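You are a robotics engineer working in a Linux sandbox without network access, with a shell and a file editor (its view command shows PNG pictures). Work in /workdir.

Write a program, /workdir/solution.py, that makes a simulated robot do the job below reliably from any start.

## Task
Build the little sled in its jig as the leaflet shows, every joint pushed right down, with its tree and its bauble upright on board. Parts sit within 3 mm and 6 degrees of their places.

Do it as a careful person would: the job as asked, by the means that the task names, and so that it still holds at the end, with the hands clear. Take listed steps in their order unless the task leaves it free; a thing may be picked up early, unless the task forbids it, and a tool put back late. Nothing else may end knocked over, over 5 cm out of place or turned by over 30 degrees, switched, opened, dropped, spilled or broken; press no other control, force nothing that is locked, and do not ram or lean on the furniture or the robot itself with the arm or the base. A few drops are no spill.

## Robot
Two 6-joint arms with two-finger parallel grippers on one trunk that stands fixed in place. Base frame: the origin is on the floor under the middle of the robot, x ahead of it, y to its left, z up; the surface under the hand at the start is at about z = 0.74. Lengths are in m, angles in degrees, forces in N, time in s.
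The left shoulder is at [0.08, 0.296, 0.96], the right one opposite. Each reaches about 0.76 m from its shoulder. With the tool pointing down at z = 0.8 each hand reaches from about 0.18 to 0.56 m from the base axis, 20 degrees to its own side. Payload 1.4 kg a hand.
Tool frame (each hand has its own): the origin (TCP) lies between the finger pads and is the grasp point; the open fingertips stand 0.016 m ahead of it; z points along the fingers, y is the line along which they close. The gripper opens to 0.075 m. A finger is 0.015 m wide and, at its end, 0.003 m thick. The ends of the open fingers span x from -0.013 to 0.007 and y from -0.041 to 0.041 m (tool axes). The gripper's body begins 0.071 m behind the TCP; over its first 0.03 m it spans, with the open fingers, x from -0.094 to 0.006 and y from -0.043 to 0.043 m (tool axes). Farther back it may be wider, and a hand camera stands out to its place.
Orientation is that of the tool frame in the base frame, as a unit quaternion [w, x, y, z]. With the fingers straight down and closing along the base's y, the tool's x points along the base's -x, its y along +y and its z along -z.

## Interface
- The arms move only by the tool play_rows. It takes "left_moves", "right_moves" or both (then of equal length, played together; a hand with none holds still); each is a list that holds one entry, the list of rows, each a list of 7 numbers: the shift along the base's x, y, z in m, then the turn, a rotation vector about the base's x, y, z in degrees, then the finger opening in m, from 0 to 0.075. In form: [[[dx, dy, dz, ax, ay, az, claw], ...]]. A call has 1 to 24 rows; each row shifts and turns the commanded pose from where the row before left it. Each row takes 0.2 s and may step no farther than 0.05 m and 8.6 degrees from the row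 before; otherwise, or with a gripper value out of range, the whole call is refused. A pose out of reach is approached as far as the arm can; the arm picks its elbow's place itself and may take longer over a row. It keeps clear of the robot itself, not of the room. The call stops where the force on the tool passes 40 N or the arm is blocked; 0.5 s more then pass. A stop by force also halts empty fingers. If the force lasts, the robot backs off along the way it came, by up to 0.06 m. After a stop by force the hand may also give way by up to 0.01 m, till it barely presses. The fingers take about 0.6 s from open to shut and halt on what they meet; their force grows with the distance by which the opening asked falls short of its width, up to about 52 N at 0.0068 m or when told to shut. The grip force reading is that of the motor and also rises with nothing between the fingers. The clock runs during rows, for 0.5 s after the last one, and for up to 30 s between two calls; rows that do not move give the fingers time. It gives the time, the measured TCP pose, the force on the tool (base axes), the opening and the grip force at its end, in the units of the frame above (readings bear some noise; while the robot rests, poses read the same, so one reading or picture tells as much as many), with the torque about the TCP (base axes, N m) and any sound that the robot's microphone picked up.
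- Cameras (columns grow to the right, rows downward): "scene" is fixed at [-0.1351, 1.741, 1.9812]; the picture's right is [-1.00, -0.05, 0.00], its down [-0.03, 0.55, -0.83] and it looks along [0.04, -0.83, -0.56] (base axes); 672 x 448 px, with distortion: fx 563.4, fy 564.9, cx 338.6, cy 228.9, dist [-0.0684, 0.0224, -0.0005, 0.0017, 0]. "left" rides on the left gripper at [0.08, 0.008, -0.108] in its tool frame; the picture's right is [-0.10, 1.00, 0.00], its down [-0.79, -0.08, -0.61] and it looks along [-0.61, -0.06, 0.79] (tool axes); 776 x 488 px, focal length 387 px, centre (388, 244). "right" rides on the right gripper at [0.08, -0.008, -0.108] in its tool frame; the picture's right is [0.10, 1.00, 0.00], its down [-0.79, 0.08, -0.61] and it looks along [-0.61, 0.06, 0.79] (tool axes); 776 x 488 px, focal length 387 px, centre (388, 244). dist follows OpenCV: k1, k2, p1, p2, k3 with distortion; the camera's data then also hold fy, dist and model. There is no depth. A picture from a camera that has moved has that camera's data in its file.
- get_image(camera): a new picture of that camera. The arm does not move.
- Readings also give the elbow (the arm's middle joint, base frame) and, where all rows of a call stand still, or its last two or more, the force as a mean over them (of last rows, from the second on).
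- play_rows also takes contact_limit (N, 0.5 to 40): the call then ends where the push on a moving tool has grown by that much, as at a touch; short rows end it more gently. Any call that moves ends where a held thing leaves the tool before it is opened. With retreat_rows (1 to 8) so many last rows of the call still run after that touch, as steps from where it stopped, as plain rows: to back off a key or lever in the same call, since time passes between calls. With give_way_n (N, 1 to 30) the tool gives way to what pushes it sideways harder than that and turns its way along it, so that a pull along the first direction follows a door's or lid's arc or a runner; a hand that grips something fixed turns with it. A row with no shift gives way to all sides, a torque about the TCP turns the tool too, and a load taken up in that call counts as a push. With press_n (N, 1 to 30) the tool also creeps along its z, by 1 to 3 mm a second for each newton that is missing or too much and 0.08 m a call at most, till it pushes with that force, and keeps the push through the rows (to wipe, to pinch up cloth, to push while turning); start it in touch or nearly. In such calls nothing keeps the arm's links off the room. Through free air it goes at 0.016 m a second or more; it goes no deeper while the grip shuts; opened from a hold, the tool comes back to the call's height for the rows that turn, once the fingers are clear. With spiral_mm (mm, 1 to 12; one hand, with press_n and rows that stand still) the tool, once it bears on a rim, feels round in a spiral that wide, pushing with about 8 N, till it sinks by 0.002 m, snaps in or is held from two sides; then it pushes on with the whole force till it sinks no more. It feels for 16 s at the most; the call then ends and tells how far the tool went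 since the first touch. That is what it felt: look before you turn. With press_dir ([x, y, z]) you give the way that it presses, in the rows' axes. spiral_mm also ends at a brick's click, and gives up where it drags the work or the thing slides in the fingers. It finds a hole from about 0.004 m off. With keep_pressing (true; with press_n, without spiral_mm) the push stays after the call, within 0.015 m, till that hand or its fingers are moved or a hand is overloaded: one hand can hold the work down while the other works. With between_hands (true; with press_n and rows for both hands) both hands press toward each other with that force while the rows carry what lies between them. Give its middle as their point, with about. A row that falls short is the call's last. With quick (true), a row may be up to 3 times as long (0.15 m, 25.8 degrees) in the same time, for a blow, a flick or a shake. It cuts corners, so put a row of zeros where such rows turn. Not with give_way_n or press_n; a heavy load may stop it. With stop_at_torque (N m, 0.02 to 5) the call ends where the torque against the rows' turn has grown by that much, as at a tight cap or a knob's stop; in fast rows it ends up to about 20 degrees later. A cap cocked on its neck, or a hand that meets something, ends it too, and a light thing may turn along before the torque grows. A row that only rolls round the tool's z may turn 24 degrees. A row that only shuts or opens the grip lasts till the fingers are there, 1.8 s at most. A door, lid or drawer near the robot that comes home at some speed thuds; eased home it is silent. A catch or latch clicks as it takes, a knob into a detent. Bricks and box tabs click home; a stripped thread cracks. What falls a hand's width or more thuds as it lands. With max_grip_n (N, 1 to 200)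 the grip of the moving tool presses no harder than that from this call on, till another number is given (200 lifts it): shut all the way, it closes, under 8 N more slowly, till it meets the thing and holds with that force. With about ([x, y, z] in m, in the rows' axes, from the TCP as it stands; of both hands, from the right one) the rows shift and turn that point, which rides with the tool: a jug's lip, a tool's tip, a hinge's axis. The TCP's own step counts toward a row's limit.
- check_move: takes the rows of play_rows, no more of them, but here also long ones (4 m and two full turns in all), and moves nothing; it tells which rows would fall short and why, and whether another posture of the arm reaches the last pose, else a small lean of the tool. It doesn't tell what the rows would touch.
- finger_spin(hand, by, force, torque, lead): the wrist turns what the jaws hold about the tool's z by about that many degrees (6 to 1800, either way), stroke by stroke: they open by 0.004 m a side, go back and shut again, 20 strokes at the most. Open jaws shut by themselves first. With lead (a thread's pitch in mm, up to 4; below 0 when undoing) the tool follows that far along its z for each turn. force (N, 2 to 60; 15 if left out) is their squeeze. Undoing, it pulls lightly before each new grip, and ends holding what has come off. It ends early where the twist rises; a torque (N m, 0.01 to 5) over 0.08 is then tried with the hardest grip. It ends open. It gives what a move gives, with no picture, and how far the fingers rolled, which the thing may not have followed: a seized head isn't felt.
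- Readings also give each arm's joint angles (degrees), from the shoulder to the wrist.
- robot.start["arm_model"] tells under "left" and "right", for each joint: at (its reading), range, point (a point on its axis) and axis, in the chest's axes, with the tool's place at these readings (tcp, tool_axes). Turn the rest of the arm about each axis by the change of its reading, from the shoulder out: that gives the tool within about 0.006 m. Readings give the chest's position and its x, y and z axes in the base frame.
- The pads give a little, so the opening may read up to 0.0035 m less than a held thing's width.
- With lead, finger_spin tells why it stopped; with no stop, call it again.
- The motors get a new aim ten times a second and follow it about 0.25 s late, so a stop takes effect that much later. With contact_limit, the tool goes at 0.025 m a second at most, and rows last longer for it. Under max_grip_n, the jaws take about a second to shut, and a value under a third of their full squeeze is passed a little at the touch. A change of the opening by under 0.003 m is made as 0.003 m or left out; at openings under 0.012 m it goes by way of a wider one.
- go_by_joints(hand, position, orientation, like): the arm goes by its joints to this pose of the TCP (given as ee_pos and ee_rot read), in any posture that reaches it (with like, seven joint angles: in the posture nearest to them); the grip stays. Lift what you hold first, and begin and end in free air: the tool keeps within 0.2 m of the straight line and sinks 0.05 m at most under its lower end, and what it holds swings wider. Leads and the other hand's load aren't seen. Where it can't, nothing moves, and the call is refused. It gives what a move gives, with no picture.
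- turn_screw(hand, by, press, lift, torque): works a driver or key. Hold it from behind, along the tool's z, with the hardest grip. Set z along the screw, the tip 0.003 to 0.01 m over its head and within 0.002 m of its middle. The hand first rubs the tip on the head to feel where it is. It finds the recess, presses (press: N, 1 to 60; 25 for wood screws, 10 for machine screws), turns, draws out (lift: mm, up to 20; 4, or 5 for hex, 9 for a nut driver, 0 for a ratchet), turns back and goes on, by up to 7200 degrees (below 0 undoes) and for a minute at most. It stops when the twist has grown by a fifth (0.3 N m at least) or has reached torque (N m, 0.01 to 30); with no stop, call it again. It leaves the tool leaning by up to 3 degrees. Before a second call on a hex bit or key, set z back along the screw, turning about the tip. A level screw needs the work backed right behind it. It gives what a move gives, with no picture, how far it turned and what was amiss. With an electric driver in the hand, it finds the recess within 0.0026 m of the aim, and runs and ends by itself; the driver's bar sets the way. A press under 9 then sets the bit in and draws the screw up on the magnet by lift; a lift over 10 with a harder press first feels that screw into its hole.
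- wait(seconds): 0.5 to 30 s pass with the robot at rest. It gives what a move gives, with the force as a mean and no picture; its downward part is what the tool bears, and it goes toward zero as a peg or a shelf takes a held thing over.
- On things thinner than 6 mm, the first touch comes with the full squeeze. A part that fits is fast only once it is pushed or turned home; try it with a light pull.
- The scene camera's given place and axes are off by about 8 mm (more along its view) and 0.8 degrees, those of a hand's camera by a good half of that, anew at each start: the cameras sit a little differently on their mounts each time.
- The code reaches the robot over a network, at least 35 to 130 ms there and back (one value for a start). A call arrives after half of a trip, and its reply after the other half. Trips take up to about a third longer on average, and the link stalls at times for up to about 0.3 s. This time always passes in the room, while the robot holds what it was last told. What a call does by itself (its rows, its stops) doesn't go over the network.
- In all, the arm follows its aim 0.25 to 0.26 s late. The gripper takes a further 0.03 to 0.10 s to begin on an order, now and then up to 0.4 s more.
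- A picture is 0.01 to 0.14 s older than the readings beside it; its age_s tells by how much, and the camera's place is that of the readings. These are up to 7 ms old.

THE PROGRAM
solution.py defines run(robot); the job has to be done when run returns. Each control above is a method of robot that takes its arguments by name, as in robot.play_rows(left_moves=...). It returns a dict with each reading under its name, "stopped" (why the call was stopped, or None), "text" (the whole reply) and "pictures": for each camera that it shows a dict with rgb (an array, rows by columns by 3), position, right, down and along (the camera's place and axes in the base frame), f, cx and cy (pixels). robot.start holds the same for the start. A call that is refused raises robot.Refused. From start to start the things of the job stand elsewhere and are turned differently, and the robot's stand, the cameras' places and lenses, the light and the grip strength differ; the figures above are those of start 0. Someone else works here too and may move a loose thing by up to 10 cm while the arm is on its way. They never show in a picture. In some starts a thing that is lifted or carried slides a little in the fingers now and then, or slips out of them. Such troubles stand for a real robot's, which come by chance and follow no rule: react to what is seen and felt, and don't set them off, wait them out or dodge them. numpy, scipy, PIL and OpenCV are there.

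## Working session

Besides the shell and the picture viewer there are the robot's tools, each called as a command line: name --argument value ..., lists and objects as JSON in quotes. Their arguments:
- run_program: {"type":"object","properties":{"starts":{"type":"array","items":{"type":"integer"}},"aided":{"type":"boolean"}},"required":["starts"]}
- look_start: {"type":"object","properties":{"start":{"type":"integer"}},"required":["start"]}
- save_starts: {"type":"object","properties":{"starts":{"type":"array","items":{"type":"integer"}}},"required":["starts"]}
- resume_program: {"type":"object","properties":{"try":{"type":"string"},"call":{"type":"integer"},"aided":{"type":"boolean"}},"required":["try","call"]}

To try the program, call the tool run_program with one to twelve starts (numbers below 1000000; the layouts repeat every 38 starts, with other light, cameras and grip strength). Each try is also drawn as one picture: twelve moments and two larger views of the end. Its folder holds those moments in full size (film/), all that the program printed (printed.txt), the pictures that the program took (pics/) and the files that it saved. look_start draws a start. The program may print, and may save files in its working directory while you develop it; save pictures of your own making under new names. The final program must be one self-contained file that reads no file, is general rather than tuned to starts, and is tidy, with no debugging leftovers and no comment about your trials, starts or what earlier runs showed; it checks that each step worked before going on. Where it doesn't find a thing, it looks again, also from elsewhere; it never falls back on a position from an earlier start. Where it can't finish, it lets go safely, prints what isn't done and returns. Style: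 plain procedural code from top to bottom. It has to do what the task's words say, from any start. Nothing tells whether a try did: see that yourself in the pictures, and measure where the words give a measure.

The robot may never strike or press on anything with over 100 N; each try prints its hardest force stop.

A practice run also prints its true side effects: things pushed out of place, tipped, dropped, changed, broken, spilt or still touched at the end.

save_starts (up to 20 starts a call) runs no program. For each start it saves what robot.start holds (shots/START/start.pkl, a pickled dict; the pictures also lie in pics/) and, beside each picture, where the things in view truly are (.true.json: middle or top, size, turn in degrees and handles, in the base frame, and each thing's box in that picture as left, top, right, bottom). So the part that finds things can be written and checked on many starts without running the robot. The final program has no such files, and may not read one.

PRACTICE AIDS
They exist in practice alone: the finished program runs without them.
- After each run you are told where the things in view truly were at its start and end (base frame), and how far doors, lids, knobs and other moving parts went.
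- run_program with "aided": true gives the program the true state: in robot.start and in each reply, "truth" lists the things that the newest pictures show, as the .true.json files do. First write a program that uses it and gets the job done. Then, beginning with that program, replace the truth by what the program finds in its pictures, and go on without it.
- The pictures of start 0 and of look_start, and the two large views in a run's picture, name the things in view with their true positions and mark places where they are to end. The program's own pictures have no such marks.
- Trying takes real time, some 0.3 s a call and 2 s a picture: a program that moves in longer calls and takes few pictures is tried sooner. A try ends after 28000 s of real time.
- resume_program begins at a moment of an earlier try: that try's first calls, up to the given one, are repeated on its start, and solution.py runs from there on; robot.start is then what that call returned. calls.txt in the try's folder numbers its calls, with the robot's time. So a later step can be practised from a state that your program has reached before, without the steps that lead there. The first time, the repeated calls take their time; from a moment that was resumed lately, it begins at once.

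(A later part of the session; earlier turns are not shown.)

```bash
cd /workdir && cat src/p8_hands.py
```

```text
# ---------------------------------------------------------------- watching the work

STILL, LOOSE, IN_HAND = spread(0.7, 0.4, 0.3, 0.2), spread(5, 4, 1, 1.5), np.array([2 * MM, 0.4 * MM, 2 * MM, 1, 3, 1])
ON_SLED, IN_SLOT = spread(1.3, 0.8, 0.8), np.array([1.2 * MM, 0.3 * MM, 0.6 * MM, 2.5, 0.5, 0.2])


def reseat(name):
    """A built part is sought from its drawn place, slid along as last seen; a runner may lean in its slot."""
    thing, drawn = THINGS[name], drawn_place(name)
    aside = 3 * (thing["kind"] != "runner")
    thing["T"] = shifted(drawn, (gap(drawn, thing["T"])[:3] / MM).clip((-6, -aside, 0), (1, aside, 0)) * MM)
    thing["sd"] = ON_SLED if aside else IN_SLOT


def observe(hands, point, doubts={}, stages=NEAR, strained=None, reach=0.13):
    """Takes new pictures and fits the things around a point; those in doubts may be off by so much.
    A strained arm bends unseen by its motors, so its pose is taken from the pictures and nothing is learnt."""
    views = [look(hand) for hand in hands]
    for view in views:
        view["prior"] = view["prior"] + np.diag(spread(1.5, 0.4) ** 2) * (view["hand"] == strained)
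    names = [name for name, thing in THINGS.items() if name != "leaflet" and
             (name in doubts or distance_to(thing["shape"], place_of(name), point[None], reach + 0.05)[0] < reach)]
    for name in names:
        THINGS[name]["sd"] = doubts.get(name, FIXED if name == "jig" else STILL)
        if name in STATE["built"] and name not in doubts:
            reseat(name)
    result = fit(views, names, stages) if names else {}
    count = sum(n for name, (_, n) in result.items() if not THINGS[name]["hand"])
    if sum(share * n for name, (share, n) in result.items() if not THINGS[name]["hand"]) > 0.55 * count > 15:
        for view in views:
            if view["hand"] == strained:
                ARMS[strained]["T"] = view["T"]
            else:
                learn(view)
    STATE["latest"] = views
    return {name: share * count / (count + 3) for name, (share, count) in result.items()}


def set_fingers(hand, claw):
    """Opens or shuts empty fingers, after rising off whatever stands between or beside them."""
    T = ARMS[hand]["T"]
    sweep = np.concatenate([gripper_balls(width) for width in np.linspace(ARMS[hand]["width"], claw, 6)])
    if clearance(moved_balls(T, sweep)) < 8 * MM:
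        glide(hand, lifted(hand, T, way_out(T), 0.035))
    play(hand, [], claw=claw, rest=1)


def watch(hand, point, poses):
    """Puts the other hand where it sees a point across this hand's line of sight, out of the way of its poses."""
    other = other_than(hand)
    busy = np.concatenate([arm_balls(hand, posture_for(hand, T)) for T in poses])
    busy[:, 3] += 0.015 + 0.035 * (ARMS[hand]["holds"] is None or THINGS[ARMS[hand]["holds"]]["kind"] in STRADDLING)
    natural = heading(point - apply(STATE["base"], SHOULDERS[other]))
    bearing = natural + 0.6 * ((heading(poses[0][:, 1]) - natural + 90) % 180 - 90)
    camera = ARMS[other]["T"] @ ARMS[other]["camera"]
    seen = apply(inv(camera), point)
    if 0.2 < seen[2] < 0.42 and abs(seen[0]) < 0.45 * seen[2] and -0.5 < seen[1] / seen[2] < -0.12 \
            and abs(heading(point - camera[:3, 3]) - bearing) < 22 and ball_gap(arm_balls(other), busy) > ARM_GAP:
        return HANDS
    for T in islice(viewpoints(other, point, bearing, 33, busy), 3):
        if travel(other, T, False):
            return HANDS
    if ball_gap(arm_balls(other), busy) < ARM_GAP:
        travel(other, parking_pose(other), False)
    return (hand,)


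def look_down(point, sides):
    """Views of the table around a point, from above and from so many degrees to the side."""
    views = []
    for side in sides:
        for hand in sorted(HANDS, key=lambda h: norm(apply(STATE["base"], SHOULDERS[h]) - point)):
            other, bearing = other_than(hand), heading(point - apply(STATE["base"], SHOULDERS[hand])) + side
            parked = arm_balls(other, posture_for(other, parking_pose(other)))
            set_fingers(hand, CLAW_ROOM)
            if any(travel(hand, T) for T in islice(viewpoints(hand, point, bearing, 70 - abs(side) / 2, parked), 2)):
                observe([hand], point, {}, WIDE, reach=0.25)
                views.append(study(STATE["latest"][0]))
                break
    return views


def search(name, kind, point):
    """Looks for a part around a point, then all over the table; in the end a fair guess has to do.
    Returns whether it was found."""
    THINGS.pop(name, None)
    tour = [apply(STATE["base"], (x, y, TABLE)) for y, x in product((0.35, 0.05, -0.25, -0.52), (0.33, 0.58))]
    views, guess = [], best_of()
    for points, sides, reach in (([point], (-25, 30), 0.16), ([point], (-55,), 0.16), (tour, (0,), 2)):
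        views += [view for there in points for view in look_down(there, sides)]
        spots = table_spots(views + STATE["views"], 0.005, 0.2 if reach < 1 else 0.08)
        spots = spots[norm(spots - point * (1, 1, 0)) < reach]
        for look_for in (guess_on_table, guess_askew)[:1 + (len(sides) == 1)]:
            guess = best_of(guess, look_for(name, kind, views, spots)) if views and guess[0] < 1 else guess
        if guess[0] > 1:
            break
    return enter(name, kind, guess, FAIR)


# ---------------------------------------------------------------- taking and setting down

SQUEEZE = {"tree": 32, "bauble": 12}
MATCH = {"runner": 0.6, "bearer": 0.58, "wide slat": 0.75, "narrow slat": 0.72, "backrest": 0.68, "tow bar": 0.52,
         "tree": 0.38, "bauble": 0.3}


def lifted(hand, T, way, height):
    """T moved along a way by so much, or by as much as the arm can reach."""
    poses = np.array([shifted(T, way * h) for h in np.linspace(height, 0, 12)])
    return poses[np.argmax(rough_joints(hand, poses)[1] > 2)]


def holding(hand):
    """Whether something is between the fingers. Fingers that don't squeeze get time to shut."""
    arm = ARMS[hand]
    if arm["width"] > 0.5 * arm["pinch"] and arm["squeeze"] < 2:
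        take_readings(STATE["robot"].wait(seconds=1))
    return arm["width"] > 0.5 * arm["pinch"]


def take_hold(hand, name):
    """Enters that the fingers have shut on a thing, which centres it between them."""
    arm, thing, pinch = ARMS[hand], THINGS[name], ARMS[hand]["grasp"]
    miss = twist_of(inv(arm["T"]) @ thing["T"] @ pinch)
    thing.update(hand=hand, in_hand=twist(miss * (1, 0, 1, 0, 1, 0)) @ inv(pinch))
    arm["holds"] = name


def let_go(hand):
    """Takes the load off the arm, opens the fingers and draws them out. The bauble stays lightly pressed
    into its seat till it is free."""
    arm = ARMS[hand]
    if arm["holds"] != "bauble":
        relax(hand)
    if arm["holds"]:
        THINGS[arm["holds"]].update(T=place_of(arm["holds"]), hand=None)
    arm["holds"] = None
    play(hand, [], claw=arm["width"] + CLAW_ROOM, rest=4, max_grip_n=200)
    rise(hand, way_out(arm["T"]))


def grasp(name, move, match):
    """Shuts the fingers on a thing as planned, if its edges match so well there. Returns what went wrong, if anything."""
    hand, thing = move["hand"], THINGS[name]
    arm, thing["T"] = ARMS[hand], move["from"]
    arm.update(grasp=move["grasp"], pinch=move["width"])
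    pinch = move["lean"] @ move["grasp"]
    set_fingers(hand, move["width"] + CLAW_ROOM + 2 * abs(move["lean"][0, 2]) * bounds_of(thing["shape"])[1][2])
    scoop = max(-clearance(moved_balls(thing["T"] @ pinch, gripper_balls(arm["claw"])), ()), 0)
    grip = lambda out: lifted(hand, shifted(thing["T"] @ pinch, UP * scoop), way_out(thing["T"] @ pinch), out)
    if not travel(hand, grip(HOVER)):
        return "no way"
    for doubt, stages, outs in ((LOOSE, WIDE, [0.02]), (LOOSE / 2, WIDE[1:], [0.02, 0.009, 0]), (LOOSE / 3, NEAR, [0])):
        share = observe([hand], thing["T"][:3, 3], {name: doubt}, stages)[name]
        note("pick", name, "%.2f" % share, mm(gap(move["from"], thing["T"])), mm(gap(grip(0), arm["T"])))
        if doubt is LOOSE and (share < match or not alike(thing["kind"], thing["T"], move["from"], 0.012)):
            return "moved"
        if any(settle(hand, grip(out), (1.8 if out else 1.1) * MM) for out in outs):
            break
    if miss_of(hand, grip(0)) > 4 * MM:
        let_go(hand)
        return "blocked"
    if scoop:
        bear(hand, arm["T"], arm["T"][:3, 3], [-2.5 * UP])
        play(hand, [], claw=0, rest=7, max_grip_n=7)
    play(hand, [], claw=0, rest=7, max_grip_n=SQUEEZE.get(thing["kind"], 200))
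    note("width", arm["width"], arm["squeeze"], mm(gap(grip(0), arm["T"])))
    if not -max(6 * MM, 0.3 * move["width"]) < arm["width"] - move["width"] < 3 * MM:
        let_go(hand)
        return "missed"
    thing["T"] = thing["T"] @ move["lean"]
    take_hold(hand, name)
    return None


def rise(hand, way):
    """Draws the hand out along a way, or else as its reach allows."""
    start = ARMS[hand]["T"]
    nudge(hand, lifted(hand, start, way, 0.007))
    glide(hand, lifted(hand, start, way, HOVER), stride=0.012)
    if ARMS[hand]["T"][2, 3] - start[2, 3] < 0.015:
        play(hand, [joint_frames(hand, raised(hand, start, HOVER))[-1]], stride=0.012)


def lift(hand):
    """Raises what the hand holds straight up. Returns what went wrong, if anything."""
    rise(hand, UP)
    return None if holding(hand) else "dropped"


def find_roll(name):
    """Finds by its square ends how far the held bar has rolled between the fingers."""
    thing, unrolled = THINGS[name], THINGS[name]["in_hand"]
    thing["sd"], views = IN_HAND * (1, 3, 1, 15, 1, 1), [dict(view) for view in STATE["latest"]]
    for _ in range(4):
        fit(views, [name], FINE)
    thing["in_hand"] = unrolled @ pose(R=turn(y=twist_of(inv(unrolled) @ thing["in_hand"])[4]))


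def measure_in_hand(hands, name, point):
    """Finds how the held part sits in the fingers, even if it has slid. Returns whether it was made out."""
    thing, enough = THINGS[name], MATCH[THINGS[name]["kind"]]
    guess = thing["in_hand"]
    best = observe(hands, point, {name: IN_HAND}, WIDE)[name], thing["in_hand"]
    angles = (0,) if name == "bauble" else (0, -12, 12, -26, 26)
    for angle, x, z in product(angles, (0, -8, 8), (0, 8)) if best[0] < enough else ():
        thing["in_hand"] = at(x, 0, z) @ pose(R=turn(y=angle)) @ guess
        share, count = fit([dict(view) for view in STATE["latest"]], [name], WIDE)[name]
        best = max(best, (share * count / (count + 3), thing["in_hand"]), key=lambda found: found[0])
    thing["in_hand"] = best[1]
    if name == "bauble":
        find_cap(STATE["latest"], 6)
        pitch = twist_of(thing["in_hand"] @ inv(guess))[4]
        thing["in_hand"][:3, :3] = turn(y=-np.clip(pitch, -2.2, 1)) @ thing["in_hand"][:3, :3]
    if name == "tow bar":
        find_roll(name)
    note("held", name, "%.2f" % best[0], mm(twist_of(thing["in_hand"] @ inv(guess))))
    return best[0] > enough - 0.1


def touch_down(hand, grip, lowest):
    """Lowers the grip toward its goal in small steps, till something holds it up or it is at the lowest height."""
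    heights = [np.inf] * 3
    for _ in range(20):
        heights.append(ARMS[hand]["T"][2, 3] - grip[2, 3])
        if heights[-1] < lowest + MM or heights[-4] - heights[-1] < 1.5 * MM \
                or nudge(hand, shifted(grip, UP * max(heights[-1] - 2.5 * MM, lowest))):
            break
    note("down", mm(gap(grip, ARMS[hand]["T"])), len(heights) - 4)


def bear(hand, grip, point, loads, rock=np.zeros(3)):
    """Bears on a point with one load (N) after the other, while the grip stays as high over its goal as
    it is and rocks once about that point (by a rotation vector)."""
    offset, aims = UP * (ARMS[hand]["T"][2, 3] - grip[2, 3]), []
    for load, (x, y) in zip(loads, arc(0, 0, 1, 45, 360, len(loads) - 1) + [(0, 0)]):
        T = pose(point + offset, turn(*(rock * y + UP * 0.7 * norm(rock) * x))) @ pose(-point) @ grip
        aims.append(loaded_aim(hand, T, load, point + offset))
    return play(hand, aims, rest=1, stride=0.022)


# How a part goes in: the point that stands for its joints, the height (mm) at which they may first touch and
# that under which they have found their way, the force with which it feels for that, how it is rocked
# meanwhile, the most force that takes it home and what share of that may go sideways.
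FITS = {"runner": (X * 30, 8, 5.5, 4, 0.6 * Y, 7, 0.1), "bearer": (UP * 10, 20, 18.5, 3, 1.0 * X, 26, 0.85),
        "backrest": (UP * 10, 20, 18.5, 3, 1.0 * X, 26, 0.45), "wide slat": (UP * 0, 10, 8.3, 3, 1.0 * Y, 26, 0.5),
        "narrow slat": (UP * 0, 10, 8.3, 3, 1.0 * Y, 22, 0.4), "tow bar": (UP * 0, 15, 11, 2, 1.2 * X, 18, 0.4),
        "tree": (UP * 0, 10, 8.8, 4, 1.5 * Y, 20, 0.2)}
HOME, NOTCHED, STRADDLING, RAKE = 0.7, 8.6, ("bearer", "backrest"), {"tow bar": 0.65}


def joint_of(kind, T):
    return apply(T, FITS[kind][0] * MM)


def joint_offset(hands, name, place, tag=(), pushing=None):
    """Measures how far (mm) the joints of a part that is held, or else only pushed, stand from their place."""
    thing = THINGS[name]
    doubt = spread(1.5, 2.5) if pushing else IN_HAND / 3
    result = observe(hands, joint_of(thing["kind"], place), {name: doubt}, WIDE[1:] if pushing else NEAR, pushing or thing["hand"])
    joint = (joint_of(thing["kind"], place_of(name)) - joint_of(thing["kind"], place)) / MM
    note("  ", *tag, joint, mm(gap(place, place_of(name)))[3:], *[mm(gap(drawn_place(n), THINGS[n]["T"]))[[0, 2, 3] if THINGS[n]["kind"] == "runner" else [0, 1, 2]] for n in STATE["built"]][-3:], "%.2f" % result[name], "ADRIFT" * ARMS[pushing or thing["hand"]]["adrift"], *([(apply(ARMS[pushing]["T"], (0.004, 0, 0.016)) - apply(thing["T"], UP * 0.08)) / MM] if pushing else []))
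    return joint


def feel_in(hand, hands, name, goal):
    """Stirs and rocks the held part under a light push till it drops into its joints. Returns whether it did."""
    thing = THINGS[name]
    found, feel, rock = FITS[thing["kind"]][2:5]
    side, force, last = np.zeros(2), 1.5, None
    for tries in range(14):
        joint = joint_offset(hands, name, goal, ("feel", np.r_[side, force]))
        if joint[2] < found or not holding(hand):
            break
        if tries:
            side = (side - (0.06 + 0.03 * force) * (2 * joint[:2] - last[:2])).clip(-1 - 0.25 * force, 1 + 0.25 * force)
            force = min(1.1 * force + 1, feel)
        stir, last = min(0.25 + 0.15 * tries, 1.5), joint
        loads = [np.r_[side + stir * np.array([y, x]), -force] for x, y in arc(0, 0, 1, 45, 360, 8) + [(0, 0)]]
        if bear(hand, goal @ inv(thing["in_hand"]), joint_of(thing["kind"], goal), loads, rock):
            break
    return joint[2] < found


def nestle(hand, grip, centre):
    """Stirs the held bauble into the middle of its hole; let go off the middle, it would roll in and lean."""
    stirs = np.array(arc(0, 0, 1, 0, 720, 17)) * np.linspace(2.2, 0.8, 17)[:, None]
    bear(hand, grip, centre, [-2 * UP, *[np.r_[side, -3] for side in stirs], -3 * UP, -2 * UP, -1.2 * UP])


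def still_to_go(kind, place, y, height):
    """For a part that is y (mm) off its place: whether it can still slide across the runners, how far it stands
    beside where it should, and how far its joints have yet to go. While it can slide it is to follow the runners'
    lean; after that, what they lean is what its joints lack."""
    if kind in STRADDLING and height > NOTCHED:
        return True, y - (apply(drift_of(kind, place), place[:3, 3]) - place[:3, 3])[1] / MM, height + abs(y)
    return False, y, height + abs(y) * (kind in STRADDLING)


def drive_home(hand, hands, name, place, ahead, short):
    """Pushes the held part down its joints till it is so much (mm) short of home, and so much ahead of its
    place while that is still free. A snug joint makes the sled lean and then binds, so a side force rights the
    sled as the push grows; the push on the tow bar is raked, or the sled would tip. Returns whether it got there."""
    thing, force, along, across, stalls, last, finished = THINGS[name], 2.0, 0, 0, 0, np.inf, short > 0
    kind, shove, loads = thing["kind"], 1, [np.zeros(3)]
    (most, sideways), point = FITS[kind][5:], joint_of(kind, place)
    for _ in range(40):
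        x, y, height = joint_offset(hands, name, place, ("drive", loads[-1], len(loads)))
        sliding, y, left = still_to_go(kind, place, y - 0.03 * loads[-1][1], height)
        stalls, last = (0 if last - left > 0.9 else stalls + 1), left
        home = height < short + HOME and (short > 0 or kind == "tree" or abs(y) < (0.9 if kind in STRADDLING else 1.3))
        if home and finished or force == most and stalls > 4 or not holding(hand):
            break
        if home:
            force, across, finished = min(1.3 * force + 3, most), across * force / min(1.3 * force + 3, most), True
        elif stalls and force < most:
            force, stalls = min(1.14 * force + 1.2, most), 1
        wish = (-ahead - x) / max(height - 10, 4) if height > 9 else 0.05 - 0.1 * x
        along = RAKE[kind] * min(force / 5, 1) if kind in RAKE else 0.35 * along + 0.65 * np.clip(wish, -0.3, 0.4)
        if sliding:
            across = np.clip(-y / max(height - 11, 3), -0.7, 0.7) * (1 if abs(y) > 1.1 else 0.4)
        else:
            limit = min(max(sideways, 0.7 * (kind in STRADDLING and height < 2)), 20 / force)
            across = np.clip(across - (0.1 if across * y < -0.3 or abs(y) < 1.5 else 0.2) * y, -limit, limit)
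        loads = [force * np.array([along, across, -1])]
        if sliding and stalls and height < 10.8:
            shove = -np.sign(y) if abs(y) > 1.6 else -shove
            loads = [np.array([0, shove * min(0.7 * force, 12), -0.5 * force])] * 2 + [loads[0] * (1, 0.3, 1)]
        if kind == "tree":
            loads = [np.r_[np.clip([-0.5 * x, -0.5 * y], -1, 1), -push] for push in [force] * 4 + [2]]
        if bear(hand, place @ inv(thing["in_hand"]), point, loads):
            break
    return left < short + 2.5 * HOME


def poke_home(name, place):
    """Rights the backrest and presses it home with shut fingertips on its arch, where a leaning hand gets though
    it can't pinch; on a leaning sled they press from the side that it leans to. Returns whether it got home."""
    thing, tip, others = THINGS[name], np.array([4, 0, 16]) * MM, [n for n in THINGS if n != name]
    thing["T"] = nearest_twin("backrest", thing["T"], place)
    _, y, height, roll = gap(place, thing["T"])[:4] / (MM, MM, MM, 1)
    aside = np.clip(16 * (y + 0.7 * roll), -25, 25) * (height < NOTCHED)
    spot = np.array([0, aside, 49.6 + 30.4 * np.sqrt(1 - (aside / 55) ** 2)]) * MM
    leans, yaws = np.array(list(product(range(0, 56, 5), range(-45, 46, 15)))).T
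    hands_at = np.array([pose(R=turn(z=yaw) @ turn(y=-lean) @ DOWNWARD) @ pose(-tip) for lean, yaw in zip(leans, yaws)])
    ends = [pose(apply(T, spot)) @ hands_at for T in (thing["T"], shifted(place, UP * 0.01))]
    room = np.min([clearance(moved_balls(grips, gripper_balls(0)), others) for grips in ends], 0)
    costs = np.array([sum(posture_costs(hand, grips) for grips in ends) + (leans / 25) ** 2 + 99 * (room < 0.012) for hand in HANDS])
    h, k = np.unravel_index(costs.argmin(), costs.shape)
    hand, over = HANDS[h], lambda height: pose(apply(thing["T"], spot) + UP * height) @ hands_at[k]
    set_fingers(hand, 0)
    note(name, "poke", hand, leans[k], float(costs.min()), float(aside))
    if costs.min() > 50 or not travel(hand, over(0.03)):
        return False
    hands, arm = watch(hand, joint_of("backrest", place), [over(0), over(HOVER)]), ARMS[hand]
    for _ in range(3):
        observe(hands, joint_of("backrest", place), {name: spread(1.5, 2)}, WIDE[1:])
        settle(hand, over(2 * MM + 2.5 * wander(hand, over(0))))
    touch_down(hand, over(0), -2 * MM)
    side, force, stalls, last, finished = np.zeros(2), 2.5, 0, np.inf, False
    for _ in range(45):
        x, y, height = joint_offset(hands, name, place, ("poke", np.r_[side, force]), hand)
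        top, touch = apply(thing["T"], spot), apply(arm["T"], tip)
        _, y, left = still_to_go("backrest", place, y, height)
        miss = np.array([(apply(place, spot) - top)[0] / MM, -y])
        stalls, last = (0 if last - left > 0.9 else stalls + 1), left
        home = height < HOME and abs(miss[0]) < 3 and abs(y) < 1
        if home and finished or force == 26 and stalls > 4 or norm((touch - top) * (1, 0.5, 1)) > 7 * MM:
            break
        if home:
            force, finished = min(1.3 * force + 3, 26), True
        elif stalls > (0 if abs(miss[0]) < 4 or force < 7 else 4) and force < 26:
            force, stalls = min(1.14 * force + 1.2, 26), 1
        limit = force * np.array([np.clip(0.1 * abs(miss[0]), 0.3, 0.7), 0.3])
        side = (0.8 * side + (0.06 + 0.012 * force) * miss.clip(-7, 7) * (1, 2)).clip(-limit, limit)
        point = touch + np.r_[miss.clip(-3, 3), 0] * MM
        if bear(hand, pose(point) @ hands_at[k], point, [np.r_[side, 0] - force * np.array([0, aside / 70, 1])]):
            break
    relax(hand)
    rise(hand, UP)
    observe(hands, joint_of("backrest", place), {name: spread(1.5, 2)}, WIDE[1:])
    return home


def seat(hand, hands, name, place):
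    """Drives the held part home and lets go. A backrest that has to be held aslant goes in half way,
    and is then pressed home from above."""
    kind = THINGS[name]["kind"]
    aslant = kind == "backrest" and place[2, 2] < 0.999
    home = drive_home(hand, hands, name, place, 1.4 * (kind == "bearer" and len(STATE["built"]) == 2), 10 * aslant)
    keep(name + " in")
    leave(hand, hands, name)
    for _ in range(3 * (kind == "backrest" and (aslant or not home))):
        if poke_home(name, dict(STEPS)[kind]):
            break


def leave(hand, hands, name):
    seen = place_of(name)
    let_go(hand)
    THINGS[name]["T"] = seen
    observe(hands, apply(seen, middle_of(THINGS[name]["kind"])), {name: spread(2, 3)}, WIDE[1:])


def has_room(hand, T):
    """Whether the arm reaches T, and the fingers fit in there."""
    balls = moved_balls(T, gripper_balls(ARMS[hand]["width"]))
    return rough_joints(hand, T)[1] > -1 and clearance(balls) > -2 * MM


def put(name, move, goal_now):
    """Carries the held thing over its place, measures it there and sets it in. Returns what went wrong, if anything."""
    hand, thing = move["hand"], THINGS[name]
    jointed = move["final"] and thing["kind"] in FITS
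    entry, found = np.array(FITS[thing["kind"]][1:3] if jointed else (2, -np.inf)) * MM
    grip = lambda height: lifted(hand, goal_now() @ inv(thing["in_hand"]), UP, height)
    if not travel(hand, grip(entry + 0.025)):
        return "no way"
    point = apply(goal_now(), middle_of(thing["kind"]))
    hands = watch(hand, point, [grip(0), grip(HOVER)])
    if not holding(hand):
        return "dropped"
    if not (measure_in_hand(hands, name, point) and has_room(hand, grip(0))) and move["final"]:
        return "badly held"
    entry += MM + 2 * wander(hand, grip(0))
    for i in range(4):
        settle(hand, grip(entry), floor=grip(0)[2, 3] + found)
        share = observe(hands, point, {name: IN_HAND / (2 + i)})[name]
        miss = gap(shifted(goal_now(), UP * entry), place_of(name))
        note("over", name, "%.2f" % share, "miss", mm(miss))
        if not holding(hand):
            return "dropped"
        dipped_in = entry + miss[2] < found
        if norm(miss[:2]) < (2.5 if dipped_in else 0.7 + 0.2 * i) * MM * (1 if move["final"] else 4):
            break
    keep(name + " over")
    touch_down(hand, grip(0), (FITS[thing["kind"]][2] - 1.5 if jointed else 0 if name == "bauble" else -2) * MM)
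    if name == "bauble":
        nestle(hand, grip(0), point)
    if not jointed:
        leave(hand, hands, name)
    elif feel_in(hand, hands, name, goal_now()):
        seat(hand, hands, name, move["to"])
    else:
        relax(hand)
        return lift(hand) or "not in"
    return None


def set_aside(hand, name, origin):
    """Lays the held part on a free stretch of the table, or else back where it came from."""
    thing = THINGS[name]
    poses = np.array([T for rest, cost in resting_places(name) if cost < 3 for T in twins(thing["kind"], rest)]).reshape(-1, 4, 4)
    grips = poses @ inv(thing["in_hand"])
    worth = np.minimum(rough_joints(hand, grips)[1], 12) / 12 - grips[:, 2, 2]
    roomy = (poses[k] for k in np.argsort(-worth)[:60] if has_room(hand, grips[k]))
    for T in [*islice(roomy, 3), origin]:
        if holding(hand) and not put(name, {"hand": hand, "final": False}, lambda: T):
            break
```

```bash
cd /workdir && grep -n "note(\|keep(\|mm(\|note_truth\|print(" src/p[1-7]*.py; awk 'length>120{print FILENAME": "FNR": "length}' src/*.py | wc -l; awk 'length>130{print FILENAME": "FNR": "length}' src/*.py | wc -l; head -30 src/p1_shapes.py
```

```text
src/p4_routes.py:131:        if way or not may_park: note("travel", hand, stopped)
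src/p6_find.py:288:    note("guess", name, float(guess[0]))
src/p7_survey.py:128:        note("sightings", [view["hand"][0] for view, _ in sightings])
38
11
"""Builds the little sled in its jig, in the order of the leaflet.

The hand cameras do all the measuring: the edges of known shapes are fitted to their pictures,
which places the hands, the loose parts and the part in the fingers relative to the jig.
World frame: the origin is on the table under the sled's deck, x to the sled's rear, z up.
Lengths are in metres (shapes are drawn in millimetres), angles in degrees.
"""
import re
from itertools import islice, product

import cv2
import numpy as np
from scipy.linalg import block_diag
from scipy.optimize import least_squares
from scipy.spatial import cKDTree
from scipy.spatial.distance import cdist
from scipy.spatial.transform import Rotation

MM = 0.001
UP = np.array([0.0, 0.0, 1.0])


# ---------------------------------------------------------------- poses

def turn(x=0.0, y=0.0, z=0.0):
    """Rotation matrix for a rotation vector in degrees."""
    return Rotation.from_rotvec([x, y, z], degrees=True).as_matrix()


def turn_of(R):
```

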